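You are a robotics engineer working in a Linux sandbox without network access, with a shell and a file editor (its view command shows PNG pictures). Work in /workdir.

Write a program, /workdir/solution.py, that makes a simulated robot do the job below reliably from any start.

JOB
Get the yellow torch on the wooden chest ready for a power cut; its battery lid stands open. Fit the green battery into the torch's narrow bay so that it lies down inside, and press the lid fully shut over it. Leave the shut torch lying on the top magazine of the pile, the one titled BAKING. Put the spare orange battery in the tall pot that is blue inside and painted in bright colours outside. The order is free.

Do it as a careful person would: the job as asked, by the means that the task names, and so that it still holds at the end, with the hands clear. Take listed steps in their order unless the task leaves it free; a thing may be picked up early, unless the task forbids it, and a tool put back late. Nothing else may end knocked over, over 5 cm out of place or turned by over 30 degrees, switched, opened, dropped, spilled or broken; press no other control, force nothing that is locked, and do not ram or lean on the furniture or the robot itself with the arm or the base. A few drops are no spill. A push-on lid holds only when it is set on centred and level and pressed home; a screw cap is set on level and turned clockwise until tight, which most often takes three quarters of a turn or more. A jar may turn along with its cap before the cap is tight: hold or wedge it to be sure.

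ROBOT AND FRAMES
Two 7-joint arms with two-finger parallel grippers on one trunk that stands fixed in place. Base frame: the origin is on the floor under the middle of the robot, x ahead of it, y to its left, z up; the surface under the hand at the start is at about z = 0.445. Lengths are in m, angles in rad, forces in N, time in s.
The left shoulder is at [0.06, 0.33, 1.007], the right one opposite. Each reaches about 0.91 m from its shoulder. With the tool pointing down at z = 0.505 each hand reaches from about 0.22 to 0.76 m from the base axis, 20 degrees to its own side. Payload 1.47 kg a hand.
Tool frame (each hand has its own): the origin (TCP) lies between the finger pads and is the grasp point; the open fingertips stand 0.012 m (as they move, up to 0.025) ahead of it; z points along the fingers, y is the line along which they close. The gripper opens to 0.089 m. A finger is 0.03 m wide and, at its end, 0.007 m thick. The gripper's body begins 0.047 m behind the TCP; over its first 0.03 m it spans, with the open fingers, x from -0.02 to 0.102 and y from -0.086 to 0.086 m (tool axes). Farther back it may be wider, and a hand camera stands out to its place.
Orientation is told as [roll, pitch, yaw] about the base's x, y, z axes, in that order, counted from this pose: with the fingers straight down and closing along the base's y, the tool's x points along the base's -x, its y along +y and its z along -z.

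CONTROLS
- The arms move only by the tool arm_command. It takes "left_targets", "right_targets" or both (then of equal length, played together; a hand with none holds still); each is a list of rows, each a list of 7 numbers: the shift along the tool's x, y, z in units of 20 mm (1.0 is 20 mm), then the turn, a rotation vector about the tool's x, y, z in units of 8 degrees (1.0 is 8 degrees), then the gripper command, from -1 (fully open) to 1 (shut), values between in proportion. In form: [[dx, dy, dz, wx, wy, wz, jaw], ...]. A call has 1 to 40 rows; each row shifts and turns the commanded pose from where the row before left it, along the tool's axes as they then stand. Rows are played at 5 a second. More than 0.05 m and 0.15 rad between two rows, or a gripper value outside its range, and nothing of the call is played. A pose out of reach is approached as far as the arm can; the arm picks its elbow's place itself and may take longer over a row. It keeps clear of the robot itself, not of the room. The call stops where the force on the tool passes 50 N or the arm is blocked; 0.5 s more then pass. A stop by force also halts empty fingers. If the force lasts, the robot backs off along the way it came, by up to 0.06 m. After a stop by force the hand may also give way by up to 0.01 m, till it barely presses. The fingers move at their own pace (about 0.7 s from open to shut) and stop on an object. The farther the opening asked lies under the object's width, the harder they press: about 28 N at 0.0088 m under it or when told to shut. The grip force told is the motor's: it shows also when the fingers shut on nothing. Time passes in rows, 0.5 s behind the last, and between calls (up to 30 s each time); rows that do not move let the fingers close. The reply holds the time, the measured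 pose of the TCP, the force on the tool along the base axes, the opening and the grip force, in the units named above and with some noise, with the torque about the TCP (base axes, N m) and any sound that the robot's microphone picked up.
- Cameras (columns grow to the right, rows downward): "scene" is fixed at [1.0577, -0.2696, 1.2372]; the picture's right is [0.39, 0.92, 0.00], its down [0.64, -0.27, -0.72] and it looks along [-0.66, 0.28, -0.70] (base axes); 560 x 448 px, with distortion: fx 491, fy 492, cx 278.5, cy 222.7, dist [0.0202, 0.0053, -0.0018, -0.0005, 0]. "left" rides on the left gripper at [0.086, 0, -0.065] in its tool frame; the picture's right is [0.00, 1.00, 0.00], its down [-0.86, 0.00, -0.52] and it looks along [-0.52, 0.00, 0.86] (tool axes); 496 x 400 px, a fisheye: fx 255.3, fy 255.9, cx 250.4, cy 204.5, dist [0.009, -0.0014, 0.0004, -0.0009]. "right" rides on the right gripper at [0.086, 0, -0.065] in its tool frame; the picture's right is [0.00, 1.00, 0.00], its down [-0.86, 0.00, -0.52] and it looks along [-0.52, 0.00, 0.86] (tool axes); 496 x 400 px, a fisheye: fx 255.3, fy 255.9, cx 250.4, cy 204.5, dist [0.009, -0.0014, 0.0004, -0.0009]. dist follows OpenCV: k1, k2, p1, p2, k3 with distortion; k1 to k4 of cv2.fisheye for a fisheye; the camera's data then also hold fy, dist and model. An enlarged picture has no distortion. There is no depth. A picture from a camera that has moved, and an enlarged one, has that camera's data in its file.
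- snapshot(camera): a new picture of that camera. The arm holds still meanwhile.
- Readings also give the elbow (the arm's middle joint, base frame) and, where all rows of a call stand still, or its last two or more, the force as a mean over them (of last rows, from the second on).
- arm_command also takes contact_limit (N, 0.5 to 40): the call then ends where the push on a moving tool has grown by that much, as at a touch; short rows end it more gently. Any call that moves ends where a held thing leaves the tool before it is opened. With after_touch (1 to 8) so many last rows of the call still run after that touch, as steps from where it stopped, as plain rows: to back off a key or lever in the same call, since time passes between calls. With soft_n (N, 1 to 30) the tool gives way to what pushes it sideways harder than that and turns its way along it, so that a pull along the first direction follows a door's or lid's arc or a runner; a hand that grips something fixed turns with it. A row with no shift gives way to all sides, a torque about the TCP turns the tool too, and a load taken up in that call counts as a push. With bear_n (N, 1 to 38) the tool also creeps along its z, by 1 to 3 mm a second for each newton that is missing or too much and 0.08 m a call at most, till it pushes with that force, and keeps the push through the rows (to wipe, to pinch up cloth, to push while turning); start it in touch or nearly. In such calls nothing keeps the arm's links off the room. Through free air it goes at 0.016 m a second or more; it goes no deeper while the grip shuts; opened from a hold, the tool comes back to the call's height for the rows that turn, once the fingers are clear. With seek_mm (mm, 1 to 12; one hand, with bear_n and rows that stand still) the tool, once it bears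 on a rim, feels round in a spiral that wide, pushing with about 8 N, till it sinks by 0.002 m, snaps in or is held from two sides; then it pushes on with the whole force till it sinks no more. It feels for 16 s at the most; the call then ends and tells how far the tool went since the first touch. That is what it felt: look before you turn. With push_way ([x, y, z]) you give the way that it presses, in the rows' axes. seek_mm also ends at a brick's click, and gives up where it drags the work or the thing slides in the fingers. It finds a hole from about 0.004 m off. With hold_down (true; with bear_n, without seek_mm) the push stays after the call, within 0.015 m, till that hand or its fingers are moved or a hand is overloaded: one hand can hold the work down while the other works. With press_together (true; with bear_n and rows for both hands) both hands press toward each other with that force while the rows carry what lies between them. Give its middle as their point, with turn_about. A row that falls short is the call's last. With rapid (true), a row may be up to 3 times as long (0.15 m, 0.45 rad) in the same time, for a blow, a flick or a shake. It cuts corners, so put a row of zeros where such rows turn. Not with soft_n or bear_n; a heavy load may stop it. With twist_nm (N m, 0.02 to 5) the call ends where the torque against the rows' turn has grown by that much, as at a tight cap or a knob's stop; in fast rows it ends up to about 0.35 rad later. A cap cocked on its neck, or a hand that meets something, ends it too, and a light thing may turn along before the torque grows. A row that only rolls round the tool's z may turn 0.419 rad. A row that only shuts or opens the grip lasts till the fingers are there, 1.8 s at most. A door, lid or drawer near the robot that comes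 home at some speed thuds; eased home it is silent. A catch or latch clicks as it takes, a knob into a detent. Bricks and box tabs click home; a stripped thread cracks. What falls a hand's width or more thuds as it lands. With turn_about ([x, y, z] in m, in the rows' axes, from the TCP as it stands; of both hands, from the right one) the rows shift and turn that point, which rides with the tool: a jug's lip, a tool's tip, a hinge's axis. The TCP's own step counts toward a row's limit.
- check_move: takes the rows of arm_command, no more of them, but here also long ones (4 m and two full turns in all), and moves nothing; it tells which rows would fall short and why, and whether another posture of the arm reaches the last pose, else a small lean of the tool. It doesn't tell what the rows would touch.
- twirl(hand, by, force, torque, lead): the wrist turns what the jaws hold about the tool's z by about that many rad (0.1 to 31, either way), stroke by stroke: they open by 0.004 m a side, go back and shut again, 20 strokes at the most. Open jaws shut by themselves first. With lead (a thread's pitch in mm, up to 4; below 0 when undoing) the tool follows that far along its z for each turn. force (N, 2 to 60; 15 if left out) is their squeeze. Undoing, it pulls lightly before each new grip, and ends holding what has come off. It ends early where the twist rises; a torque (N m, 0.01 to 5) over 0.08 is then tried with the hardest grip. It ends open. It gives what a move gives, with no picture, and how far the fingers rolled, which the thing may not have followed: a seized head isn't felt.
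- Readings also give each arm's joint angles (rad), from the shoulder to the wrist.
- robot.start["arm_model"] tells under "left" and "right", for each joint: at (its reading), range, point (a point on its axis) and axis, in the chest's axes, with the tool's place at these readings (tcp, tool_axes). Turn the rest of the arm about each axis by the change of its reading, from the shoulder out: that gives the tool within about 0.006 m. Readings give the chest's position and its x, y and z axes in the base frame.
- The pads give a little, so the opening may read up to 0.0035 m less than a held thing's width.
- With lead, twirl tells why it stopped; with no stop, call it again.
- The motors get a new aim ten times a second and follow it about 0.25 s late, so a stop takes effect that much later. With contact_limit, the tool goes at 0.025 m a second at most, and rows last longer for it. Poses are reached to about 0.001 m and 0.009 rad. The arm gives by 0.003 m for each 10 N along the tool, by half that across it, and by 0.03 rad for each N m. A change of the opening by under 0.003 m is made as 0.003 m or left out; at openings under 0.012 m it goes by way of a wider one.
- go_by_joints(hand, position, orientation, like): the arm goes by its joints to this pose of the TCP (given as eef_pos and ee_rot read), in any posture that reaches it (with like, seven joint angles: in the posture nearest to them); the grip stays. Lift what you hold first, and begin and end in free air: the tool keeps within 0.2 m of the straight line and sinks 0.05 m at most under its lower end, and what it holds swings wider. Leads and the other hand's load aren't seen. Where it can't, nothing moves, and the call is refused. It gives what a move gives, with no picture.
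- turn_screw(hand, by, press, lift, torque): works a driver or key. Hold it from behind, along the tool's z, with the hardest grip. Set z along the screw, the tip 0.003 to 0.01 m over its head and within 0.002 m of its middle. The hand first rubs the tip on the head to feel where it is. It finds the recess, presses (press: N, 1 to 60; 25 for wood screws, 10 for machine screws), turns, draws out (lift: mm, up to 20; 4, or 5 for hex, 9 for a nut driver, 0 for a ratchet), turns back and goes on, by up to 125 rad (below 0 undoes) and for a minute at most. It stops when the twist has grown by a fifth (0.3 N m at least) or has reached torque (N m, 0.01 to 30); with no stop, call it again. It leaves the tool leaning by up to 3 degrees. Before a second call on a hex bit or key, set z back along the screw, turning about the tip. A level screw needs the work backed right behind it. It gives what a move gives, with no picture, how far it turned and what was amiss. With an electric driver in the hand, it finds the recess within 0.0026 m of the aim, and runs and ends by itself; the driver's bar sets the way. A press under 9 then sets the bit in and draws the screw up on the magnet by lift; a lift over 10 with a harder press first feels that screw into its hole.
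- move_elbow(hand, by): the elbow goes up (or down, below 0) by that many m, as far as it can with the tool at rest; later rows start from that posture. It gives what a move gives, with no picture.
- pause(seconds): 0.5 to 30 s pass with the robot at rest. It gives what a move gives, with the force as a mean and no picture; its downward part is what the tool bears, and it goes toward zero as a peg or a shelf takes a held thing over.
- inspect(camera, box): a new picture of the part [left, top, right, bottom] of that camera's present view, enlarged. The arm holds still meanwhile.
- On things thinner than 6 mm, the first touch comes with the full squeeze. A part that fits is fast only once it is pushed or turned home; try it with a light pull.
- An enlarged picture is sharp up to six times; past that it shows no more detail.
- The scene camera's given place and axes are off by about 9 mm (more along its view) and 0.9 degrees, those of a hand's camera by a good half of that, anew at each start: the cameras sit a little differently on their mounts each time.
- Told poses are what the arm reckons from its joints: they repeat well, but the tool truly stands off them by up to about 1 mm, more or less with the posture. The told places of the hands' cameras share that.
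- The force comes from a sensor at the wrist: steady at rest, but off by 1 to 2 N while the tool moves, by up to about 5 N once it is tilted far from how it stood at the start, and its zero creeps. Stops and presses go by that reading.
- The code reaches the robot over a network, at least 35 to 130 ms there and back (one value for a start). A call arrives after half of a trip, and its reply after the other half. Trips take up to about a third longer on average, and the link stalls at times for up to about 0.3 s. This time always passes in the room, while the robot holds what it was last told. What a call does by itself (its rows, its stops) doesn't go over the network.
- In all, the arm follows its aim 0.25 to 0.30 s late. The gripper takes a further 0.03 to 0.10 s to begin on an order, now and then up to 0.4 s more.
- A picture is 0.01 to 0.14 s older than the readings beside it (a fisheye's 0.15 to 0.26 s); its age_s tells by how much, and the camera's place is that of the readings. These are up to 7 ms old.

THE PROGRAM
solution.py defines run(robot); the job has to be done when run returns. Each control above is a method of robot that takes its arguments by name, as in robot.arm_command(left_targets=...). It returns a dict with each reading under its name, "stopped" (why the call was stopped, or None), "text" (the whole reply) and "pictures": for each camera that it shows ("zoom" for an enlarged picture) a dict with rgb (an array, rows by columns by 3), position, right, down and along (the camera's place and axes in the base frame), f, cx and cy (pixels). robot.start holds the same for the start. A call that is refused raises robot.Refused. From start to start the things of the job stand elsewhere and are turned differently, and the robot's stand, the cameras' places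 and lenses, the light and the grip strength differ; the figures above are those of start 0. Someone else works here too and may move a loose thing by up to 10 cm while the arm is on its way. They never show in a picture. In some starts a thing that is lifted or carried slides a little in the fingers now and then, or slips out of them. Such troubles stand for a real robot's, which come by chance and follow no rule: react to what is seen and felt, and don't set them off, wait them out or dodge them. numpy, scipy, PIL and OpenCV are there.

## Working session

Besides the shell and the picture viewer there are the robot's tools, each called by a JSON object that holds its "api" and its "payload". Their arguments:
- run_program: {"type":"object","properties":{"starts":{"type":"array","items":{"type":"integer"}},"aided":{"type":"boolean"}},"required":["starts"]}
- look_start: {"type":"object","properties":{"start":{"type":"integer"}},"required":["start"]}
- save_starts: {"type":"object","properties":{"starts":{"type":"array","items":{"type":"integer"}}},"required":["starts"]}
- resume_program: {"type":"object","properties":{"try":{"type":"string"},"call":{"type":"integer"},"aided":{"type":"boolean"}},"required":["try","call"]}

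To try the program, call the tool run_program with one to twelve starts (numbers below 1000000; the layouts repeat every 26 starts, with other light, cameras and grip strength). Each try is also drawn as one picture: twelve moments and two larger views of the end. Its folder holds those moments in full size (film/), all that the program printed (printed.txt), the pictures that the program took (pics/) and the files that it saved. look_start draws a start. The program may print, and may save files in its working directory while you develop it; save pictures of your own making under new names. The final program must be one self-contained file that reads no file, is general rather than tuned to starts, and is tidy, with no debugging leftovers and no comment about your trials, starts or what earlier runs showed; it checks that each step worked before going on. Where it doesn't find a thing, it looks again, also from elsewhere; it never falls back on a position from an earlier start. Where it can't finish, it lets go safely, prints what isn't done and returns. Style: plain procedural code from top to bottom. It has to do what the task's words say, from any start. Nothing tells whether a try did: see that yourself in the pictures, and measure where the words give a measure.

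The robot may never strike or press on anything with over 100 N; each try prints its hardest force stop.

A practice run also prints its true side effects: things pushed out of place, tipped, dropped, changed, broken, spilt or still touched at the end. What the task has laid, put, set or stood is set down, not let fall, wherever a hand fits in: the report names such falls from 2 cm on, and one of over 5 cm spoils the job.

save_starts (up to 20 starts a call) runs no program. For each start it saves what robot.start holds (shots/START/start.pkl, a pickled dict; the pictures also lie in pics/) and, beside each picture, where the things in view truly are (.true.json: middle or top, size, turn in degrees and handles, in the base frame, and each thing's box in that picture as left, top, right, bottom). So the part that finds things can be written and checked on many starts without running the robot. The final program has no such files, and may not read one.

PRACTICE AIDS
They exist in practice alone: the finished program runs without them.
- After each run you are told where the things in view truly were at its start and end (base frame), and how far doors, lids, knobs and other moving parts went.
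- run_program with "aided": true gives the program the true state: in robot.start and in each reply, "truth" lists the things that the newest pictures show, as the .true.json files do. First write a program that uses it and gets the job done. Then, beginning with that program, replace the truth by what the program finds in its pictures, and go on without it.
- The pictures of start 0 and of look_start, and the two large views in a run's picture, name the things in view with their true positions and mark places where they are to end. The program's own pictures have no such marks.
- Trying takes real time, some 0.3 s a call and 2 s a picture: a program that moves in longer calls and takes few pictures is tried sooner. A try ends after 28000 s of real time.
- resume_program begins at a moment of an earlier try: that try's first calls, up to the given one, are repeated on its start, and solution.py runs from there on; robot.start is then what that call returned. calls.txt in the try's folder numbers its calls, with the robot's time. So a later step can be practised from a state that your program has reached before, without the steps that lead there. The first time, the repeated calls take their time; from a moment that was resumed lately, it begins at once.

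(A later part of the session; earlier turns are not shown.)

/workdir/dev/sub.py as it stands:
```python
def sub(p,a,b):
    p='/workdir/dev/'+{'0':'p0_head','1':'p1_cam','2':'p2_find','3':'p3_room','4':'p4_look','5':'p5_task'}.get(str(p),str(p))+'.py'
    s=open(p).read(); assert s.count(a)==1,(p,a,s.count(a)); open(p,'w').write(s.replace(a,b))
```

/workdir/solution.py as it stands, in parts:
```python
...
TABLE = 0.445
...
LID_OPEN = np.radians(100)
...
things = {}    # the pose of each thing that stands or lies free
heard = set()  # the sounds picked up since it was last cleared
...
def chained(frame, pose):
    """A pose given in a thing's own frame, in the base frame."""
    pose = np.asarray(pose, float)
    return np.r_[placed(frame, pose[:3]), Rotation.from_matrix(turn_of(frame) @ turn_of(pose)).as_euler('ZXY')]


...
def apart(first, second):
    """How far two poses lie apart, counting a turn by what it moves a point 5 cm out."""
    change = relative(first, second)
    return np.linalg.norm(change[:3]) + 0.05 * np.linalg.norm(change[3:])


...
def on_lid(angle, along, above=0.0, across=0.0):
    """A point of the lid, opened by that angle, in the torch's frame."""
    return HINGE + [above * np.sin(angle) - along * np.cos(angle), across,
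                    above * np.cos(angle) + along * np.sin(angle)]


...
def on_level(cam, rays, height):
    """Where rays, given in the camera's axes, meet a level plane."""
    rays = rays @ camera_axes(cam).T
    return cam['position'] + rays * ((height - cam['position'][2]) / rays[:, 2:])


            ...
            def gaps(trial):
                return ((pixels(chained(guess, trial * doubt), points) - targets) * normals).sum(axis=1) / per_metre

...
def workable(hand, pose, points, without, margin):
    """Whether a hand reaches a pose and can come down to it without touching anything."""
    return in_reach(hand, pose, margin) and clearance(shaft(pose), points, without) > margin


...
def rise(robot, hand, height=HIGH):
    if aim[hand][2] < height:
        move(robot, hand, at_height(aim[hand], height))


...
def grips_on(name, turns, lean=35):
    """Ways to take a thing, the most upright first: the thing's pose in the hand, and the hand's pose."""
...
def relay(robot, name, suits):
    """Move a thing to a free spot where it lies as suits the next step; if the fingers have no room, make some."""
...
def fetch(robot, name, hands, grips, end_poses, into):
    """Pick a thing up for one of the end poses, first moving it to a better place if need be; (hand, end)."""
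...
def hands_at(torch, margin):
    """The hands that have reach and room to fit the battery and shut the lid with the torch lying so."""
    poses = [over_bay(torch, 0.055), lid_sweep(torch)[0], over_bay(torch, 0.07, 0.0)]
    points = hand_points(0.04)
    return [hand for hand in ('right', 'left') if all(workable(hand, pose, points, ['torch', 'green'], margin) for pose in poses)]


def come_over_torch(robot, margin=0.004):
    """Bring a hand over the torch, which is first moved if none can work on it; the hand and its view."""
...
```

```bash
cd /workdir && cat dev/p1_cam.py dev/p2_find.py
```

```text
# ---------------------------------------------------------------- cameras

def camera_axes(cam):
    return np.stack([cam['right'], cam['down'], cam['along']], axis=1)


def remounted(cam, mount):
    """The camera shifted and turned, in its own axes, by the six numbers of mount."""
    old = camera_axes(cam)
    new = old @ Rotation.from_rotvec(mount[3:]).as_matrix()
    return dict(cam, position=cam['position'] + old @ mount[:3],
                right=new[:, 0], down=new[:, 1], along=new[:, 2])


def project(cam, points):
    """Columns and rows of base-frame points in a picture."""
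    local = (np.asarray(points, np.float32) - np.float32(cam['position'])) @ np.float32(camera_axes(cam))
    x, y, z = local[..., 0], local[..., 1], local[..., 2]
    k = np.float32(cam.get('dist', np.zeros(5)))
    if cam.get('model') == 'fisheye':
        radius = np.maximum(np.hypot(x, y), 1e-9)
        angle = np.arctan2(radius, z)
        s = angle * angle
        scale = angle * (1 + s * (k[0] + s * (k[1] + s * (k[2] + s * k[3])))) / radius
        u, v = x * scale, y * scale
    else:
        z = np.maximum(z, 1e-3)
        x, y = np.clip(x / z, -2, 2), np.clip(y / z, -2, 2)
        s = x * x + y * y
        scale = 1 + s * (k[0] + s * (k[1] + s * k[4]))
        u = x * scale + 2 * k[2] * x * y + k[3] * (s + 2 * x * x)
        v = y * scale + 2 * k[3] * x * y + k[2] * (s + 2 * y * y)
    return np.float32(cam['f'] * u + cam['cx']), np.float32(cam.get('fy', cam['f']) * v + cam['cy'])


def sample(image, cam, points):
    """Values of an image at a two-dimensional array of base-frame points."""
    columns, rows = project(cam, points)
    return cv2.remap(image, columns, rows, cv2.INTER_LINEAR, borderMode=cv2.BORDER_CONSTANT)


def on_level(cam, rays, height):
    """Where rays, given in the camera's axes, meet a level plane."""
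    rays = rays @ camera_axes(cam).T
    return cam['position'] + rays * ((height - cam['position'][2]) / rays[:, 2:])


def level_grid(height, step):
    x, y = np.meshgrid(np.arange(AREA[0], AREA[1], step), np.arange(AREA[2], AREA[3], step), indexing='ij')
    return np.dstack([x, y, np.full_like(x, height)])


def unobstructed(cam):
    """1 where a picture shows the room rather than the hand, its load or the fisheye's rim."""
    rows, columns = np.indices(cam['rgb'].shape[:2])
    if cam.get('model') != 'fisheye':
        return np.ones(rows.shape, np.float32)
    u, v = (columns - cam['cx']) / cam['f'], (rows - cam['cy']) / cam['f']
    seen = np.uint8((np.hypot(u, v) < 1.0) & (v < 0.58))
    for points in cam['in_front']:
        cv2.fillConvexPoly(seen, cv2.convexHull(np.int32(np.stack(project(cam, points), axis=1))), 0)
    return np.float32(cv2.erode(seen, np.ones((9, 9))))


def grain_map(cam, grid):
    """The wood grain seen from straight above, and where there is bare wood."""
    hue, colour, light = cv2.split(cv2.cvtColor(cam['rgb'], cv2.COLOR_RGB2HSV))
    wood = ((hue > 4) & (hue < 20) & (colour > 70)) | (light < 60)
    grey = sample(np.log(np.float32(cam['rgb'][..., 1]) + 30), cam, grid)
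    grain = cv2.GaussianBlur(grey, (0, 0), 1.0) - cv2.GaussianBlur(grey, (0, 0), 5.0)
    seen = sample(unobstructed(cam), cam, grid)
    return np.clip(grain, -0.12, 0.12), sample(np.float32(wood), cam, grid) * seen


def match_grain(first, second, reach, half=22):
    """Cells of one grain map with their shifts in another and the sharpness of each match."""
    matches = []
    edge = half + reach
    wood = cv2.blur(np.minimum(first[1], second[1]), (2 * half + 9,) * 2)
    for i in range(edge, wood.shape[0] - edge, half):
        for j in range(edge, wood.shape[1] - edge, half):
            if wood[i, j] < 0.97:
                continue
            fit = cv2.matchTemplate(second[0][i - edge:i + edge + 1, j - edge:j + edge + 1],
                                    first[0][i - half:i + half + 1, j - half:j + half + 1], cv2.TM_CCOEFF_NORMED)
            a, b = np.unravel_index(fit.argmax(), fit.shape)
            if fit[a, b] < 0.75 or min(a, b) == 0 or max(a, b) == 2 * reach:
                continue
            peak = fit[a - 1:a + 2, b - 1:b + 2]
            slope = np.array([peak[2, 1] - peak[0, 1], peak[1, 2] - peak[1, 0]]) / 2
            cross = (peak[0, 2] + peak[2, 0] - peak[0, 0] - peak[2, 2]) / 4
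            bend = np.array([[2 * peak[1, 1] - peak[0, 1] - peak[2, 1], cross],
                             [cross, 2 * peak[1, 1] - peak[1, 0] - peak[1, 2]]])
            if np.linalg.eigvalsh(bend)[0] > 0.002:
                shift = np.array([a, b]) - reach + np.linalg.solve(bend, slope)
                matches.append(((i, j), shift, np.linalg.cholesky(bend / np.trace(bend))))
    return matches


def find_mount(cams):
    """How a hand's camera sits off its told place: the offset that makes all views of the wood agree."""
    step = 0.001
    grid = level_grid(TABLE, step)
    mount = np.zeros(6)
    for reach in (24, 5):
        views = [remounted(cam, mount) for cam in cams]
        maps = [grain_map(view, grid) for view in views]
        pairs = []
        for a in range(len(cams)):
            for b in range(a):
                matches = match_grain(maps[a], maps[b], reach)
                if matches:
                    here = np.array([grid[cell] for cell, _, _ in matches])
                    there = here + step * np.array([[*shift, 0] for _, shift, _ in matches])
                    pairs.append((a, (here - views[a]['position']) @ camera_axes(views[a]),
                                  b, (there - views[b]['position']) @ camera_axes(views[b]),
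                                  np.array([weight for _, _, weight in matches])))

        def misfit(trial):
            moved = [remounted(cam, trial) for cam in cams]
            errors = [trial / np.repeat([0.006, 0.012], 3)]
            for a, rays_a, b, rays_b, weights in pairs:
                apart = on_level(moved[a], rays_a, TABLE) - on_level(moved[b], rays_b, TABLE)
                errors.append(np.einsum('ni,nij->nj', apart[:, :2], weights).ravel() / 0.0005)
            return np.concatenate(errors)

        for loss in ('soft_l1', 'cauchy'):
            result = least_squares(misfit, mount, loss=loss, x_scale=0.003)
            mount = result.x
    agreeing = int((np.abs(result.fun[6:]).reshape(-1, 2).max(axis=1, initial=0) < 2).sum())
    return mount, agreeing


# ---------------------------------------------------------------- finding things

def ramp(values, zero, one):
    return np.clip((values - zero) / (one - zero), 0, 1)


def with_colours(cam):
    """The picture with maps, from 0 to 1, of the colours that tell the things apart."""
    rgb = cv2.GaussianBlur(np.float32(cam['rgb']) / 255, (0, 0), 0.6)
    hue, colour, light = cv2.split(cv2.cvtColor(rgb, cv2.COLOR_RGB2HSV))
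    fine = cv2.morphologyEx(rgb[..., 2], cv2.MORPH_TOPHAT, np.ones((2 * int(cam['f'] / 80) + 1,) * 2))
    glare = ramp(rgb[..., 1], 0.88, 0.95)
    maps = {'yellow': ramp(hue, 35, 42) * ramp(hue, 72, 62) * ramp(colour + 0.3 * glare, 0.35, 0.55),
            'green': ramp(hue, 85, 105) * ramp(hue, 170, 155) * ramp(colour, 0.12, 0.3),
            'blue': ramp(hue, 170, 182) * ramp(hue, 222, 210) * ramp(colour, 0.2, 0.35),
            'orange': ramp(hue, 14, 20) * ramp(hue, 38, 32) * ramp(colour, 0.45, 0.65) * ramp(light, 0.4, 0.65),
            'black': ramp(light, 0.5, 0.35) * ramp(colour, 0.55, 0.35),
            'silver': ramp(colour, 0.55, 0.25) * ramp(light, 0.22, 0.36),
            'white': ramp(colour, 0.25, 0.15) * ramp(light, 0.45, 0.6),
            'stripe': ramp(fine, 0.03, 0.16),
            'light': rgb.sum(axis=2) / 2, 'pale': rgb[..., 2]}
    maps['print'] = cv2.dilate(maps['stripe'], np.ones((5, 5))) * maps['orange']
    seen = unobstructed(cam)
    return dict(cam, maps={name: np.float32(image) for name, image in maps.items()},
                stacks={name: np.float32(np.dstack([image * seen, seen])) for name, image in maps.items()})


def outline(half_length, half_width):
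    """Points round a rectangle in its own frame."""
    return np.vstack([lattice(np.linspace(-half_length, half_length, 9), [-half_width, half_width], [0.0]),
                      lattice([-half_length, half_length], np.linspace(-half_width, half_width, 7), [0.0])])


def looks_of(name):
    """What a thing looks like: (colour, points, whether the colour is there or not) for each of its parts."""
    if name == 'pot':
        return [('blue', ring(POT_RADIUS - 0.003, 36), True), ('blue', ring(POT_RADIUS - 0.014), True),
                ('blue', ring(POT_RADIUS + 0.003, 36), False)]
    if name == 'pile':
        length, width = PILE_HALF
        return [('white', outline(length - 0.006, width - 0.006), True),
                ('white', outline(length + 0.022, width + 0.022), False),
                ('stripe', lattice(np.linspace(-0.11, 0.11, 9), np.linspace(-0.08, 0.08, 7), [0.0]), True)]
    if name == 'torch':
        along = np.array([-0.018, -0.015, -0.005, 0.01, 0.025, 0.04, 0.054, 0.058])
        return [('yellow', lattice(along, [-0.024], [0.004, RIM, RIM]), True),
                ('yellow', lattice(along, [0.024], [0.004, RIM, RIM]), True),
                ('black', lattice([-0.056, -0.042], [-0.025, -0.012, 0.012, 0.025], [0.052]), True),
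                ('black', lattice([-0.028, -0.024], [-0.025, -0.012, 0.012, 0.025], [0.052]), True),
                ('yellow', lattice(along[2:], [-0.033, 0.033], [0.0, RIM]), False)]
    top = np.linspace(-0.6, 0.6, 5)
    return [(name, arcs([-0.018, -0.012, 0.0, 0.005], top * 1.3), True),
            ('stripe', arcs([np.mean(STRIPES[0])], top * 1.3), True),
            ('stripe', arcs([np.mean(STRIPES[1])], top * 1.3), True),
            ('silver', arcs([0.017, 0.021, 0.026], top * 0.8), True),
            ('silver', np.vstack([lattice([0.037], [-0.008, 0.008], [0.015]),
                                  lattice([0.02], [-0.027, 0.027], [0.0])]), False)]


def likeness(name, views, poses):
    """How well a thing at each of the poses, none of them rolled, matches the two views that show it best."""
    (cos, _, cos_pitch), (sin, _, sin_pitch) = np.cos(poses.T[3:, :, None]), np.sin(poses.T[3:, :, None])
    scores = np.ones((len(views), len(poses)))
    parts = looks_of(name)
    for colour, points, present in parts:
        x, y, z = points.T
        x, z = cos_pitch * x + sin_pitch * z, cos_pitch * z - sin_pitch * x
        where = poses[:, None, :3] + np.dstack([cos * x - sin * y, sin * x + cos * y, z])
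        for score, view in zip(scores, views):
            values, seen = cv2.split(sample(view['stacks'][colour], view, where))
            share = seen.mean(axis=1)
            found = values.mean(axis=1) / np.maximum(share, 0.01)
            score *= (found if present else 1 - 0.9 * found) * ramp(share, 0.35, 0.8)
    return np.sort(np.maximum(scores, 0) ** (1 / len(parts)), axis=0)[-2:].mean(axis=0)


def over_pile(points, margin=0.0):
    if 'pile' not in things:
        return np.zeros(np.shape(points)[:-1], bool)
    return (np.abs(within(things['pile'], points))[..., :2] < np.add(PILE_HALF, margin)).all(axis=-1)


def resting(name, spots):
    """Poses of a thing at spots [x, y, yaw]: on the chest, on the pile or, the torch, sloping from the pile's edge."""
    poses = np.zeros((len(spots), 6))
    poses[:, [0, 1, 3]], poses[:, 2] = spots, REST[name]
    if name in LOOSE:
        on_top = over_pile(poses[:, :3], 0.004)
        poses[on_top, 2] += PILE_HEIGHT
    if name == 'torch':
        half = 0.056 * np.stack([np.cos(poses[:, 3]), np.sin(poses[:, 3]), poses[:, 4]], axis=1)
        slope = (1.0 * over_pile(poses[:, :3] - half) - over_pile(poses[:, :3] + half)) * ~on_top
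        poses[:, 2] += 0.026 * np.abs(slope)
        poses[:, 5] = 0.43 * slope
    return poses


def seeds_for(name, views):
    """The places, beside the pile and on it, where a thing's colours are strongest, and the size of its patch."""
    colours, height, size = {'pot': (['blue'], 0.0, 0.08), 'pile': (['white'], 0.0, 0.2),
                             'torch': (['yellow', 'black'], RIM, 0.055),
                             'green': (['green'], 0.011, 0.024), 'orange': (['print'], 0.011, 0.03)}[name]
    step = 0.004
    cells = int(size / step) | 1
    seeds = []
    for on_pile in (False, True) if name in LOOSE else (False,):
        grid = level_grid(REST[name] + height + PILE_HEIGHT * on_pile, step)
        strength = sum(np.prod([cv2.blur(sample(view['stacks'][colour], view, grid)[..., 0], (cells, cells))
                                for colour in colours], axis=0) for view in views)
        if name in LOOSE:
            strength[over_pile(grid, 0.015) != on_pile] = 0
        for _ in range(14 if name == 'orange' or on_pile else 6):
            i, j = np.unravel_index(strength.argmax(), strength.shape)
            if strength[i, j] > 0.03 ** len(colours):
                seeds.append(grid[i, j, :2])
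            cv2.circle(strength, (int(j), int(i)), int(0.7 * cells), 0, -1)
    return seeds, size


def search(name, views):
    """The likeliest pose of a thing, and its score from 0 to 1."""
    seeds, size = seeds_for(name, views)
    yaws = {'pot': [0.0], 'pile': np.arange(12) * np.pi / 12}.get(name, np.arange(24) * np.pi / 12)
    best, best_score = np.zeros(6), 0.0
    for seed in seeds:
        step = np.array([size / 9, size / 9, 0 if name == 'pot' else np.pi / 12])
        poses = resting(name, lattice(*(middle + step[0] * np.arange(-5, 6) for middle in seed), yaws))
        for _ in range(6):
            scores = likeness(name, views, poses)
            pose, score = poses[scores.argmax()], scores.max()
            if score < 0.6 * best_score:
                break
            step = step / 2
            poses = resting(name, pose[[0, 1, 3]] + step * lattice(*[np.arange(-2, 3)] * 3))
        if score > best_score:
            best, best_score = pose, score
    return best, best_score


def cell_edges(view, pose):
    """Edges on a battery's label that face the camera: (colour, points, way along, way to more of the colour)."""
    eye = within(pose, view['position'])
    spread = np.arccos(min(1.0, CELL_RADIUS / np.hypot(eye[1], eye[2]))) - 0.12
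    angles = np.arctan2(eye[1], eye[2]) + np.linspace(-spread, spread, 25)
    along = np.stack([0 * angles, np.cos(angles), -np.sin(angles)], axis=1)
    return [('pale', arcs([station], angles), along, np.array([way, 0.0, 0.0]))
            for stripe in STRIPES for station, way in zip(stripe, (1, -1))]


def bay_edges(last):
    """Edges of the bay's rim, its end at the head first, up to a station along the torch."""
    x, y = np.eye(3)[:2]
    near, far = BAY_MIDDLE - BAY_HALF[0], BAY_MIDDLE + BAY_HALF[0]
    along, across = np.linspace(near + 0.002, min(last, far - 0.002), 16), np.linspace(-0.017, 0.017, 24)
    edges = [('light', lattice([near], across, [RIM]), y, -x)]
    for side in (-1, 1):
        edges.append(('yellow', lattice(along, [side * BODY_HALF], [RIM]), x, -side * y))
        edges.append(('light', lattice(along, [side * BAY_HALF[1]], [RIM]), x, side * y))
    if last > far:
        edges.append(('yellow', lattice([HINGE[0]], across, [RIM]), y, -x))
    return edges


def fit_edges(view, edges, guess, doubt, reaches=(0.005, 0.003, 0.0015, 0.001)):
    """The pose, about doubt off the guess, that lays the edges on the picture's, and each edge's share that fits."""
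    def pixels(pose, points):
        return np.stack(project(view, placed(pose, points)), axis=-1).astype(float)

    points = np.vstack([edge[1] for edge in edges])
    per_metre = view['f'] / np.linalg.norm(placed(guess, points).mean(axis=0) - view['position'])
    change = np.zeros(6)
    for reach in reaches:
        pose = chained(guess, change * doubt)
        offsets = np.arange(-reach * per_metre - 1.5, reach * per_metre + 1.5, 0.5)
        normals, targets, weights = [], [], []
        for colour, part, along, inward in edges:
            at = pixels(pose, part)
            normal = (pixels(pose, part + 0.001 * along) - at) @ [[0, 1], [-1, 0]]
            normal *= np.sign((normal * (pixels(pose, part + 0.001 * inward) - at)).sum(axis=1))[:, None]
            normal /= np.maximum(np.linalg.norm(normal, axis=1), 1e-9)[:, None]
            lines = np.float32(at[:, None] + offsets[:, None] * normal[:, None])
            profile = cv2.remap(view['maps'][colour], lines, None, cv2.INTER_LINEAR, borderMode=cv2.BORDER_REPLICATE)
            rise = cv2.GaussianBlur(np.gradient(profile, axis=1), (9, 1), 1.5)
            peak = (rise * (1 - 0.5 * (offsets / offsets[-1]) ** 2))[:, 1:-1].argmax(axis=1) + 1
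            before, top, after = (rise[np.arange(len(peak)), peak + k] for k in (-1, 0, 1))
            nudge = np.clip((after - before) / np.maximum(4 * top - 2 * before - 2 * after, 1e-6), -1, 1)
            normals.append(normal)
            targets.append(at + normal * (offsets[peak] + 0.5 * nudge)[:, None])
            weights.append(ramp(top, 0.004, 0.016))
        normals, targets, weights = np.vstack(normals), np.vstack(targets), np.concatenate(weights)
        for _ in range(4):
            def gaps(trial):
                return ((pixels(chained(guess, trial * doubt), points) - targets) * normals).sum(axis=1) / per_metre

            gap = gaps(change)
            slopes = np.stack([gaps(change + 0.1 * unit) - gaps(change - 0.1 * unit) for unit in np.eye(6)], 1) / 0.2
            trust = weights / (1 + (gap / (0.3 * reach)) ** 2) ** 2 / 0.0004 ** 2
            change -= np.linalg.solve(slopes.T * trust @ slopes + np.eye(6), slopes.T * trust @ gap + change)
    fits = (np.abs(gaps(change)) < 0.0006) & (weights > 0.3)
    bounds = np.cumsum([len(edge[1]) for edge in edges])[:-1]
    return chained(guess, change * doubt), [part.mean() for part in np.split(fits, bounds)]
```

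```bash
cd /workdir && cat dev/p3_room.py dev/p4_look.py; cat dev/wrap.py; cat dev/build.py; cat dev/sub.py
```

```text
# ---------------------------------------------------------------- room for the hand

def fingertip(opening):
    """How far the fingertips stand ahead of the TCP."""
    return np.sqrt(0.055 ** 2 - (opening / 2 - 0.009) ** 2) - 0.030


def finger_boxes(opening):
    """Lowest and highest corners of the fingers and their links, in the hand's frame."""
    half = opening / 2
    parts = ((-fingertip(opening), 0.010, half + 0.010), (0.010, 0.030, half + 0.033),
             (0.030, 0.080, 0.054 + 0.82 * half))
    return [((-0.015, min(side * half, side * outer), low), (0.015, max(side * half, side * outer), high))
            for side in (-1, 1) for low, high, outer in parts]


def boxes_of(name):
    """Lowest and highest corners of a thing's parts in its own frame; the part that is gripped comes first."""
    if name == 'hand':
        return [((-0.028, -0.053, 0.047), (0.028, 0.053, 0.070)), ((-0.040, -0.053, 0.070), (0.040, 0.053, 0.150)),
                ((0.030, -0.020, 0.085), (0.060, 0.020, 0.125)), ((-0.116, -0.022, 0.053), (-0.030, 0.022, 0.100))]
    if name == 'pile':
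        return [((-0.157, -0.122, -PILE_HEIGHT), (0.157, 0.122, 0.0))]
    if name == 'torch':
        lid = [((0.057, -BODY_HALF, RIM), (0.074, BODY_HALF, 0.095)),
               ((0.067, -BODY_HALF, 0.095), (0.086, BODY_HALF, 0.125))]
        return [((-0.021, -BODY_HALF, 0.0), (0.061, BODY_HALF, 0.049)), ((-0.062, -0.031, 0.0), (-0.021, 0.031, 0.056)),
                ((-0.046, -0.007, 0.056), (-0.030, 0.007, 0.074))] + lid * ('lid' not in done)
    return [((-CELL_HALF, -CELL_RADIUS, -CELL_RADIUS), (CELL_HALF, CELL_RADIUS, CELL_RADIUS))]


def points_in(boxes):
    """Points about a centimetre apart that fill the boxes."""
    return np.vstack([lattice(*(np.linspace(a, b, int((b - a) / 0.014) + 2) for a, b in zip(*box))) for box in boxes])


def hand_points(opening):
    """Points that fill the hand, in its own frame."""
    return points_in(finger_boxes(opening) + boxes_of('hand'))


def clearance(poses, points, without=()):
    """How near the points come, at any of the poses, to the robot's trunk or to a thing; 0 if under the chest's top."""
    points = np.vstack([placed(pose, points) for pose in poses])
    nearest = points[:, 0].min() - 0.15 if points[:, 2].min() > TABLE - 0.004 else 0.0
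    for name, pose in things.items():
        if name in without:
            continue
        local = within(pose, points)
        if name == 'pot':
            wall = np.hypot(local[:, 0], local[:, 1]) - POT_RADIUS - POT_TAPER * np.minimum(local[:, 2], 0)
            outside = [np.stack([wall, local[:, 2]], axis=1)]
        else:
            outside = [np.maximum(low - local, local - high) for low, high in np.array(boxes_of(name))]
        for beyond in outside:
            nearest = min(nearest, np.linalg.norm(np.maximum(beyond, 0), axis=1).min())
    return nearest


def in_reach(hand, pose, margin):
    """Whether the wrist lies within the arm's length of the shoulder at that pose."""
    x, y, z = within(pose, [0.06, 0.33 * SIDE[hand], 1.007])
    return np.hypot(np.hypot(x, y) - 0.076, z - 0.247) < 0.646 - margin / 2


def easy_yaw(hand, pose):
    """The yaw at which the wrist, at that place, has most room to turn either way."""
    return np.arctan2(pose[1] - 0.33 * SIDE[hand], pose[0] - 0.06) + SIDE[hand] * (np.pi - 0.3)


def wound(hand, pose):
    """The pose with its yaw wound to within the wrist's range."""
    return np.r_[pose[:3], nearest_turn(pose[3], easy_yaw(hand, pose)), pose[4:]]


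def shaft(pose):
    """Poses on the way straight down to a pose."""
    return [at_height(pose, height) for height in np.arange(pose[2], POT_TOP, 0.025)] or [pose]


def workable(hand, pose, points, without, margin):
    """Whether a hand reaches a pose and can come down to it without touching anything."""
    return in_reach(hand, pose, margin) and clearance(shaft(pose), points, without) > margin


# ---------------------------------------------------------------- moving

def measured(hand):
    """The hand's pose as read, with its yaw wound as the wrist stands."""
    pose = np.r_[now[hand + '_eef_pos'], Rotation.from_euler('xyz', now[hand + '_ee_rot']).as_euler('ZXY')]
    twist = SIDE[hand] * now[hand + '_joint angles'][6]
    pose[3] = wound(hand, pose - [0, 0, 0, twist, 0, 0])[3] + twist
    return pose


def push_on(hand):
    """The upward force on the hand."""
    return now[hand + '_ft_force'][2]


def torque_about(hand, point):
    """The torque on the hand about a point."""
    return now[hand + '_ft_torque'] - np.cross(point - measured(hand)[:3], now[hand + '_ft_force'])


def rows_through(hand, poses, step, turn):
    """Rows that lead from the hand's aim through the poses in straight lines."""
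    rows, flip = [], np.array([-1, 1, -1])
    for start, end in zip([aim[hand]] + poses, poses):
        count = int(max(np.linalg.norm(end[:3] - start[:3]) / step, np.linalg.norm(end[3:] - start[3:]) / turn)) + 1
        stops = np.linspace(start, end, count + 1)
        for here, there in zip(stops, stops[1:]):
            spin = Rotation.from_matrix(turn_of(here).T @ turn_of(there)).as_rotvec()
            rows.append([*(flip * within(here, there[:3]) / 0.02).tolist(), *(flip * spin / np.radians(8)).tolist(),
                         float(1 - 2 * jaws[hand] / OPEN)])
    return rows


def can_follow(robot, hand, poses):
    try:
        return 'every row' in robot.check_move(**{hand + '_targets': rows_through(hand, poses, 1.0, 1.5)})['text']
    except robot.Refused:
        return False


def play(robot, hand, poses, step, **options):
    """Send the hand through the poses; False if it was stopped on the way."""
    rows = rows_through(hand, poses, step, 0.13)
    for first in range(0, len(rows), 40):
        now.update(robot.arm_command(**{hand + '_targets': rows[first:first + 40]}, **options))
        if 'click' in now['text']:
            heard.add('click')
        if now['stopped']:
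            aim[hand] = measured(hand)
            return False
    aim[hand] = poses[-1]
    return True


def unwound(hand, pose):
    """The pose with its yaw wound nearest to the hand's present one."""
    return np.r_[pose[:3], nearest_turn(pose[3], aim[hand][3]), pose[4:]]


def check_load(hand):
    """Give up the step if what the hand held is no longer between its fingers."""
    if hand in loads and now[hand + '_opening'] < 0.024:
        name = loads.pop(hand)[0]
        raise RuntimeError(f'the {name} slipped out of the fingers')


def check_arrival(hand):
    """Give up the step if the hand is not where it was sent."""
    miss = apart(aim[hand], measured(hand))
    if miss > 0.002:
        aim[hand] = measured(hand)
    if miss > 0.012:
        raise RuntimeError(f'the {hand} hand fell short')


def follow(robot, hand, poses, step=0.04):
    """Move through free air."""
    arrived = play(robot, hand, poses, step)
    if not arrived:
        reason = now['stopped']
        now.update(robot.pause(seconds=1.0))
    check_load(hand)
    if not arrived:
        raise RuntimeError(f'the {hand} hand was stopped: {reason}')
    check_arrival(hand)


def move(robot, hand, pose, step=0.04):
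    follow(robot, hand, [unwound(hand, pose)], step)


def settle(robot, hand, pose):
    """Move to a pose and take out what the arm lags behind it."""
    move(robot, hand, pose, 0.02)
    for _ in range(2):
        lag = np.r_[pose[:3] - measured(hand)[:3], 0, 0, 0]
        if np.linalg.norm(lag[:2]) > 0.0006:
            play(robot, hand, [aim[hand] + lag], 0.02)


def feel_down(robot, hand, height, force, step=0.004):
    """Lower the hand towards a height; True if it met that force on the way."""
    arrived = play(robot, hand, [at_height(aim[hand], height)], step, contact_limit=force)
    if not arrived and hand in loads:
        now.update(robot.pause(seconds=0.6))
    check_load(hand)
    return not arrived


def set_jaws(robot, hand, opening):
    jaws[hand] = opening
    play(robot, hand, [aim[hand]], 0.01)


def rise(robot, hand, height=HIGH):
    if aim[hand][2] < height:
        move(robot, hand, at_height(aim[hand], height))


def travel(robot, hand, pose):
    """Go to a pose by a way that leads over everything."""
    pose = wound(hand, pose)
    start = at_height(aim[hand], max(aim[hand][2], HIGH))
    end = at_height(pose, max(pose[2], HIGH))
    middle = np.r_[0.48, 0.1 * SIDE[hand], 0.75, (start[3] + end[3]) / 2, 0.0, 0.0]
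    for way in ([start, end, pose], [start, middle, end, pose]):
        if can_follow(robot, hand, way):
            return follow(robot, hand, way)
    raise RuntimeError(f'the {hand} hand finds no way')


def on_side(hand, place):
    """A level pose (x, y, z, yaw) of the left hand, mirrored for the right one."""
    return upright(place[:3], place[3]) * [1, SIDE[hand], 1, SIDE[hand], 1, 1]


def park(robot, hand):
    """Take an empty hand aside, and its arm back into an easy posture."""
    pose = on_side(hand, PARK)
    if apart(aim[hand], pose) < 0.02:
        return
    if aim[hand][2] < pose[2]:
        play(robot, hand, [at_height(aim[hand], pose[2])], 0.04)
    try:
        now.update(robot.go_by_joints(hand=hand, position=pose[:3].tolist(), orientation=[0, 0, pose[3]], like=POSTURE))
        aim[hand] = pose
    except robot.Refused:
        aim[hand] = measured(hand)
        travel(robot, hand, pose)
    check_arrival(hand)


def make_way(robot, hand):
    """Park the other hand."""
    park(robot, 'left' if hand == 'right' else 'right')


# ---------------------------------------------------------------- looking

def take_picture(robot, hand):
    """A picture from the hand at rest, with what of the hand and its load stands in front of the room."""
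    now.update(robot.pause(seconds=0.6))
    check_load(hand)
    pose = measured(hand)
    in_front = [placed(pose, points_in([box])) for box in finger_boxes(now[hand + '_opening'])]
    if hand in loads:
        name, in_hand = loads[hand]
        in_front += [placed(chained(pose, in_hand), points_in([box])) for box in boxes_of(name)]
    return dict(robot.snapshot(camera=hand)['pictures'][hand], in_front=in_front)


def look(robot, hand):
    return with_colours(remounted(take_picture(robot, hand), mounts[hand]))


def enlarge(robot, hand, view, points):
    """An enlarged picture of the part of the hand's present view that holds the points."""
    pixels = np.array(project(view, points))
    low, high = pixels.min(axis=1), pixels.max(axis=1)
    half = int(np.clip((high - low).max() / 2 + 6, 40, 150))
    column, row = np.clip((low + high) / 2, half, np.subtract(view['rgb'].shape[1::-1], half)).astype(int).tolist()
    picture = robot.inspect(camera=hand, box=[column - half, row - half, column + half, row + half])
    return with_colours(remounted(picture['pictures']['zoom'], mounts[hand]))


def survey(robot, hand, shift=(0, 0, 0, 0)):
    """Views of the chest from four sides; the first survey also finds how the hand's camera is mounted."""
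    make_way(robot, hand)
    rise(robot, hand)
    jaws[hand] = OPEN
    pictures = []
    for place in SURVEY:
        travel(robot, hand, on_side(hand, np.add(place, shift)))
        pictures.append(take_picture(robot, hand))
    if hand not in mounts:
        mount, agreeing = find_mount(pictures)
        if agreeing < 100:
            raise RuntimeError(f'the views of the {hand} camera do not agree')
        mounts[hand] = mount
    return [with_colours(remounted(picture, mounts[hand])) for picture in pictures]


def note_things(names, views):
    """Note the pose of those of the things that the views show, and return the others."""
    missing = []
    for name in names:
        pose, score = search(name, views)
        if score < SEEN[name]:
            missing.append(name)
        else:
            things[name] = pose
    return missing


def find(robot, names):
    """Survey the chest, from more places if need be, until the things are found."""
    views = []
    for hand, shift in (('right', (0, 0, 0, 0)), ('left', (0, 0, 0, 0)),
                        ('right', (0.05, 0.1, -0.05, 0.4)), ('right', (-0.03, -0.1, -0.05, -0.3))):
        views += survey(robot, hand, shift)
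        names = note_things(names, views)
        if not names:
            return
    raise RuntimeError('cannot see: ' + ', '.join(names))


def need(robot, *names):
    """Make sure that the places of these things are known."""
    missing = [name for name in names if name not in things]
    if missing:
        find(robot, missing)


def confirm(view, name, tolerance):
    """Find a thing anew in a view from above it; give up the step if it is no longer where it was."""
    for other in set(things) - {name, 'pile'}:
        pose, score = search(other, [view])
        if score > 0.88 and np.linalg.norm(pose[:2] - things[other][:2]) > 0.02:
            things[other] = pose
    pose, score = search(name, [view])
    in_place = score > 0.75 * SEEN[name] and apart(things[name], pose) < tolerance
    if in_place or score > SEEN[name]:
        things[name] = pose
    if not in_place:
        raise RuntimeError(f'the {name} is not where it was')


def fit_cell(view, guess, doubt):
    """A battery's exact pose from the stripes on its label, or None."""
    for shift in (0.0, 0.005, -0.005):
        start = chained(guess, [shift, 0, 0, 0, 0, 0])
        pose, shares = fit_edges(view, cell_edges(view, start), start, np.array(doubt))
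        if np.mean(shares) > 0.7:
            return pose
    return None


def fit_bay(view, guess, last=1.0):
    """The torch's exact pose from the rim of its bay, seen up to a station along it."""
    for shift in (0.0, 0.005, -0.005):
        start = chained(guess, [shift, 0, 0, 0, 0, 0])
        pose, shares = fit_edges(view, bay_edges(last), start, np.array([0.004, 0.004, 0.002, 0.05, 0.0, 0.0]))
        if shares[0] > 0.5 and np.mean(shares) > 0.6:
            return pose
    raise RuntimeError('cannot make out the bay')


# ================= DEV WRAPPER =================
import time as _time, pickle as _pickle, traceback as _tb
_F = open('log.txt', 'w')
_T = {}
_VIEWS = []; _CONF = []
_STOP = globals().get('_STOP')
def _log(*a):
    print('%6.1f' % now.get('clock', 0), *a, file=_F, flush=True)
def _f(p): return '[' + ' '.join('%.1f' % (v * 1000) for v in p[:3]) + ' | ' + ' '.join('%.1f' % np.degrees(v) for v in p[3:]) + ']'
def _truth(name, pose):
    key = {'pile': 'magazine', 'pot': 'painted pot', 'torch': 'torch'}.get(name, 'rechargeable battery')
    c = [t for t in _T.get('all', []) if t['name'] == key]
    if not c: return ''
    t = max(c, key=lambda t: t['centre'][2]) if name == 'pile' else min(c, key=lambda t: np.linalg.norm(pose[:2] - t['centre'][:2]))
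    a = np.radians(t['yaw'] + 90); d = pose[:3] - t['centre']
    z = d[2] + (0.028 if name == 'torch' else 0)
    return 'err(%.1f %.1f %.1f | %.1f) tilt %s' % (d[:2] @ [np.cos(a), np.sin(a)] * 1e3, d[:2] @ [-np.sin(a), np.cos(a)] * 1e3, z * 1e3, np.degrees(nearest_turn(pose[3] - a, 0)), t.get('tilt'))
def _state():
    o = []
    for t in _T.get('all', []):
        if t['name'] in ('torch', 'rechargeable battery', 'painted pot'): o.append('%s%s/%s/%s' % (t['name'][0], t['centre'], t['yaw'], t.get('tilt')))
        if t['name'].startswith('battery lid'): o.append('lid %s' % t['now'])
    return ' '.join(o)
class _Robot:
    def __init__(s, r): s.r = r; s.start = r.start; s.Refused = r.Refused; s.n = 0
    def __getattr__(s, k):
        f = getattr(s.r, k)
        def call(**kw):
            s.n += 1
            try: r = f(**kw)
            except s.r.Refused as e:
                _log('REFUSED', k, e); raise
            if 'truth' in r and k in ('snapshot', 'inspect'):
                _T['all'] = r['truth']
                if k == 'snapshot': _log('   #%d truth' % s.n, _state())
            if k in ('snapshot', 'inspect') and 'truth' not in r: _log('   #%d' % s.n, k)
            if k == 'check_move' and 'every row' not in r['text']: _log('   #%d check:' % s.n, r['text'][:300].replace('\n', ' '))
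            if k == 'go_by_joints':
                h = kw['hand']; now.update(r); _log('   #%d joints %s' % (s.n, h[0]), _f(measured(h)), 'q(%s)' % ','.join('%.0f' % v for v in np.degrees(r[h + '_joint angles'])), r['stopped'])
            if k == 'arm_command':
                h = 'left' if 'left_targets' in kw else 'right'
                now.update(r)
                heard = [l for l in r['text'].split('\n') if 'heard' in l]
                _log('   #%d %s n%d' % (s.n, h[0], len(kw[h + '_targets'])), _f(measured(h)), 'F', r[h + '_ft_force'], 'w', r[h + '_opening'], 'q(%s)' % ','.join('%.0f' % v for v in np.degrees(r[h + '_joint angles'])), str(r['stopped'] or '')[:300 if 'passed its' in str(r['stopped']) else 90], *heard)
            return r
        return call
def _wrap(name, after):
    f = globals()[name]
    def g(*a, **k):
        t = _time.process_time(); r = f(*a, **k); after(r, _time.process_time() - t, *a, **k); return r
    g.__name__ = name
    globals()[name] = g
_wrap('search', lambda r, t, name, views: (r[1] > 0.5 or len(views) > 1) and _log('  search', name, len(views), '%.2f' % r[1], _f(r[0]), _truth(name, r[0]), '%.1fs' % t))
_wrap('fit_edges', lambda r, t, view, edges, guess, *a: np.mean(r[1]) > .5 and _log('  fit', edges[0][0], '%.2f' % np.mean(r[1]), '%.2f' % r[1][0], _f(r[0]), 'change', _f(relative(guess, r[0])), _truth('green' if edges[0][0] == 'pale' else 'torch', r[0])))
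_wrap('find_mount', lambda r, t, *a: _log('  mount', _f(r[0]), r[1]))
_wrap('plan_carry', lambda r, t, robot, name, *a, **k: _log('  plan', name, r and (r[0], _f(r[2]), 'end', _f(r[3])), '%.1fs' % t))
def _keep(r, t, robot, hand, *a):
    _VIEWS.append(dict(cam={k: v for k, v in r.items() if k not in ('maps', 'stacks')}, hand=hand, pose=measured(hand), truth=_T.get('all'), things=dict(things), loads=dict(loads), call=robot.n, clock=now['clock'], done=set(done)))
_wrap('look', _keep); _wrap('enlarge', _keep)
def _keep2(r, t, robot, hand, *a):
    for i, v in enumerate(r): _VIEWS.append(dict(cam={k: x for k, x in v.items() if k not in ('maps', 'stacks')}, hand=hand, pose=upright(v['position'] + 9), truth=_T.get('all'), things=dict(things), loads={}, call=robot.n + i / 10, clock=now['clock'], done=set(done)))
_wrap('survey', _keep2)
_print = print
def _step(name):
    f = globals()[name]
    def g(*a, **k):
        _log('==', name, *[x for x in a[1:3] if isinstance(x, str)])
        try: return f(*a, **k)
        except RuntimeError as e:
            _log('!!', name, e); raise
    g.__name__ = name
    globals()[name] = g
for _n in _STEPS: _step(_n)
_run = run
def run(robot):
    try: _run(_Robot(robot))
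    finally: _pickle.dump(dict(views=_VIEWS, mounts=dict(mounts)), open('views.pkl', 'wb'))
import sys,re
parts=['p0_head','p1_cam','p2_find','p3_room','p4_look','p5_task']
s=''.join(open(f'/workdir/dev/{p}.py').read() for p in parts)
if len(sys.argv)>1:
    t=open('/workdir/dev/p5_task.py').read()
    steps=[n for n in re.findall(r'^def (\w+)\(robot',t,re.M) if n not in('run','attempt','plan_carry','clear_hands','fetch')]+['find']
    s+='\n_STEPS=%r\n'%steps+open('/workdir/dev/wrap.py').read()
    for extra in sys.argv[2:]: s+='\n'+open(f'/workdir/dev/{extra}.py').read()
open('/workdir/solution.py','w').write(s)
compile(s,'solution.py','exec')
print(len(s.split('\n')),'lines')
def sub(p,a,b):
    p='/workdir/dev/'+{'0':'p0_head','1':'p1_cam','2':'p2_find','3':'p3_room','4':'p4_look','5':'p5_task'}.get(str(p),str(p))+'.py'
    s=open(p).read(); assert s.count(a)==1,(p,a,s.count(a)); open(p,'w').write(s.replace(a,b))
```

```bash
cd /workdir && cat > /tmp/p.py <<'EOF'
import sys; sys.path.insert(0,'dev')
from sub import sub
sub(5,'"""A hand and a grip that take a thing to one of the end poses for that grip: (hand, pose in the hand, grip, end)."""',
      '"""A way to take a thing to one of the end poses that suit its grip: (hand, pose in the hand, grip, end)."""')
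sub(5,"""        relay(robot, name, lambda goal: any(workable(hand, chained(goal, grip), points, [name], 0.02) for hand in takers))
""","""        relay(robot, name,
              lambda goal: any(workable(hand, chained(goal, grip), points, [name], 0.02) for hand in takers))
""")
sub(5,"""    edges = [on_lid(LID_OPEN, 0.056, 0.025)] + [on_lid(angle, 0.056, 0.008) for angle in np.radians(range(100, 15, -12))]
""","""    edges = [on_lid(LID_OPEN, 0.056, 0.025)]
    edges += [on_lid(angle, 0.056, 0.008) for angle in np.radians(range(100, 15, -12))]
""")
sub(5,"""    return [hand for hand in ('right', 'left') if all(workable(hand, pose, points, ['torch', 'green'], margin) for pose in poses)]
""","""    return [hand for hand in ('right', 'left')
            if all(workable(hand, pose, points, ['torch', 'green'], margin) for pose in poses)]
""")
sub(1,"""                apart = on_level(moved[a], rays_a, TABLE) - on_level(moved[b], rays_b, TABLE)
                errors.append(np.einsum('ni,nij->nj', apart[:, :2], weights).ravel() / 0.0005)
""","""                gaps = on_level(moved[a], rays_a, TABLE) - on_level(moved[b], rays_b, TABLE)
                errors.append(np.einsum('ni,nij->nj', gaps[:, :2], weights).ravel() / 0.0005)
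""")
sub(2,"""            rise = cv2.GaussianBlur(np.gradient(profile, axis=1), (9, 1), 1.5)
            peak = (rise * (1""","""            climb = cv2.GaussianBlur(np.gradient(profile, axis=1), (9, 1), 1.5)
            peak = (climb * (1""")
sub(2,"(rise[np.arange(len(peak)), peak + k]","(climb[np.arange(len(peak)), peak + k]")
sub(5,"""    hand, end = fetch(robot, 'green', hands_at(things['torch'], 0.004), grips_on('green', [0.0], 12),
                      lambda in_hand""","""    hand, _ = fetch(robot, 'green', hands_at(things['torch'], 0.004), grips_on('green', [0.0], 12),
                    lambda in_hand""")
sub(5,"""    hand, view = come_over_torch(robot)
    sweep =""","""    hand, _ = come_over_torch(robot)
    sweep =""")
sub(5,"""    hand, view = come_over_torch(robot)
    heard.clear()""","""    hand, _ = come_over_torch(robot)
    heard.clear()""")
EOF
python /tmp/p.py && python dev/build.py && awk 'length>120{print FILENAME": "FNR}' solution.py; cp -r dev dev_bak3 2>/dev/null; du -sh runs dev*; df -h . | tail -1
```

```text
1357 lines
2.3G	runs
1.8M	dev
2.7M	dev_bak1
1.8M	dev_bak2
1.8M	dev_bak3
/dev/vda        252G  3.7G   78G   5% /
```

{"api": "run_program", "payload": {"starts": [63,60]}}

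```text
start 63: the program ran to its end; ended at 226 s after 150 calls; force stops 1, the hardest at 50 N; side effects: none; picture: runs/023_start63/film.png
truly, at the start (base frame, m): rechargeable battery middle [0.653, -0.135, 0.461], turned 149.0 degrees; battery bay of the torch top [0.464, -0.161, 0.45], turned -18.0 degrees; battery lid of the torch middle [0.478, -0.115, 0.532], turned to 100.0 degrees (shut 0.0, open 100.0); torch middle [0.457, -0.18, 0.473], turned -18.0 degrees; magazine middle [0.369, 0.194, 0.479], turned 91.0 degrees; rechargeable battery middle [0.639, -0.279, 0.461], turned 101.0 degrees; painted pot middle [0.293, -0.127, 0.52], turned 114.0 degrees; torch switch middle [0.446, -0.217, 0.51], turned to -0.0 degrees (shut 0.0, open 50.0); chest lid middle [0.49, 0.14, 0.428], turned to -0.0 degrees (shut 0.0, open 98.0); magazine middle [0.369, 0.189, 0.471], turned 98.0 degrees; magazine middle [0.369, 0.187, 0.464], turned 90.0 degrees; magazine middle [0.369, 0.194, 0.456], turned 96.0 degrees; magazine middle [0.369, 0.19, 0.449], turned 94.0 degrees
truly, at the end (base frame, m): rechargeable battery middle [0.373, 0.213, 0.503], turned 2.0 degrees; battery bay of the torch top [0.37, 0.213, 0.487], turned 2.0 degrees; battery lid of the torch middle [0.37, 0.211, 0.528], turned to -0.0 degrees (shut 0.0, open 100.0); torch middle [0.37, 0.193, 0.51], turned 2.0 degrees; magazine middle [0.369, 0.194, 0.479], turned 91.0 degrees; rechargeable battery middle [0.295, -0.126, 0.465], turned 88.0 degrees; painted pot middle [0.293, -0.127, 0.52], turned 114.0 degrees; disc player remote eject key middle [0.356, 0.54, 0.466], slid to -0.0 (shut 0.0, open 0.002); disc player remote middle [0.374, 0.54, 0.455], turned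 90.0 degrees; disc player remote stop key middle [0.322, 0.54, 0.466], slid to -0.0 (shut 0.0, open 0.002); tv remote mute key middle [0.336, 0.45, 0.466], slid to -0.0 (shut 0.0, open 0.002); tv remote middle [0.354, 0.45, 0.455], turned 90.0 degrees; disc player remote play key middle [0.286, 0.54, 0.466], slid to -0.0 (shut 0.0, open 0.002); tv remote channel up key middle [0.302, 0.45, 0.466], slid to -0.0 (shut 0.0, open 0.002); tv remote power key middle [0.266, 0.45, 0.466], slid to -0.0 (shut 0.0, open 0.002); torch switch middle [0.372, 0.154, 0.548], turned to -0.0 degrees (shut 0.0, open 50.0)
truly, parts that move: battery lid of the torch turns from 0 (shut) to 100 (open) degrees: 100 at the start, -0 to 100 on the way, -0 at the end; torch switch turns from 0 (shut) to 50 (open) degrees: -0 at the start, -0 to -0 on the way, -0 at the end; chest lid turns from 0 (shut) to 98 (open) degrees: -0 at the start, -0 to -0 on the way, -0 at the end; tv remote mute key slides from 0 (shut) to 2 (open) mm: -0 at the start, -0 to -0 on the way, -0 at the end; tv remote channel up key slides from 0 (shut) to 2 (open) mm: -0 at the start, -0 to -0 on the way, -0 at the end; tv remote power key slides from 0 (shut) to 2 (open) mm: -0 at the start, -0 to -0 on the way, -0 at the end; disc player remote eject key slides from 0 (shut) to 2 (open) mm: -0 at the start, -0 to -0 on the way, -0 at the end; disc player remote stop key slides from 0 (shut) to 2 (open) mm: -0 at the start, -0 to -0 on the way, -0 at the end
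The job is done.

start 60: the program ran to its end; ended at 259 s after 170 calls; force stops 0; side effects: none; picture: runs/023_start60/film.png
truly, at the start (base frame, m): rechargeable battery middle [0.52, -0.205, 0.461], turned -17.0 degrees; battery bay of the torch top [0.708, -0.126, 0.45], turned -169.0 degrees; battery lid of the torch middle [0.717, -0.173, 0.532], turned to 100.0 degrees (shut 0.0, open 100.0); torch middle [0.704, -0.106, 0.473], turned -169.0 degrees; magazine middle [0.485, 0.265, 0.479], turned 91.0 degrees; rechargeable battery middle [0.642, -0.002, 0.461], turned -108.0 degrees; painted pot middle [0.385, -0.021, 0.52], turned 30.0 degrees
truly, at the end (base frame, m): rechargeable battery middle [0.492, 0.243, 0.504], turned -177.0 degrees; battery bay of the torch top [0.489, 0.243, 0.487], turned -177.0 degrees; battery lid of the torch middle [0.489, 0.244, 0.528], turned to -0.0 degrees (shut 0.0, open 100.0); torch middle [0.488, 0.263, 0.51], turned -177.0 degrees; magazine middle [0.485, 0.265, 0.479], turned 91.0 degrees; painted pot middle [0.385, -0.021, 0.52], turned 30.0 degrees; tv remote mute key middle [0.452, 0.521, 0.466], slid to -0.0 (shut 0.0, open 0.002); tv remote channel up key middle [0.418, 0.521, 0.466], slid to -0.0 (shut 0.0, open 0.002); tv remote power key middle [0.382, 0.521, 0.466], slid to -0.0 (shut 0.0, open 0.002); tv remote middle [0.47, 0.521, 0.455], turned 90.0 degrees; torch switch middle [0.485, 0.301, 0.548], turned to -0.0 degrees (shut 0.0, open 50.0); magazine middle [0.485, 0.26, 0.471], turned 98.0 degrees; magazine middle [0.485, 0.258, 0.464], turned 90.0 degrees; magazine middle [0.485, 0.265, 0.456], turned 96.0 degrees; magazine middle [0.485, 0.261, 0.449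], turned 94.0 degrees
truly, parts that move: battery lid of the torch turns from 0 (shut) to 100 (open) degrees: 100 at the start, -0 to 100 on the way, -0 at the end; chest lid turns from 0 (shut) to 98 (open) degrees: -0 at the start, -0 to -0 on the way, -0 at the end; torch switch turns from 0 (shut) to 50 (open) degrees: -0 at the start, -0 to -0 on the way, -0 at the end; tv remote mute key slides from 0 (shut) to 2 (open) mm: -0 at the start, -0 to -0 on the way, -0 at the end; tv remote channel up key slides from 0 (shut) to 2 (open) mm: -0 at the start, -0 to -0 on the way, -0 at the end; tv remote power key slides from 0 (shut) to 2 (open) mm: -0 at the start, -0 to -0 on the way, -0 at the end; disc player remote eject key slides from 0 (shut) to 2 (open) mm: -0 at the start, -0 to -0 on the way, -0 at the end
The job is done.
```

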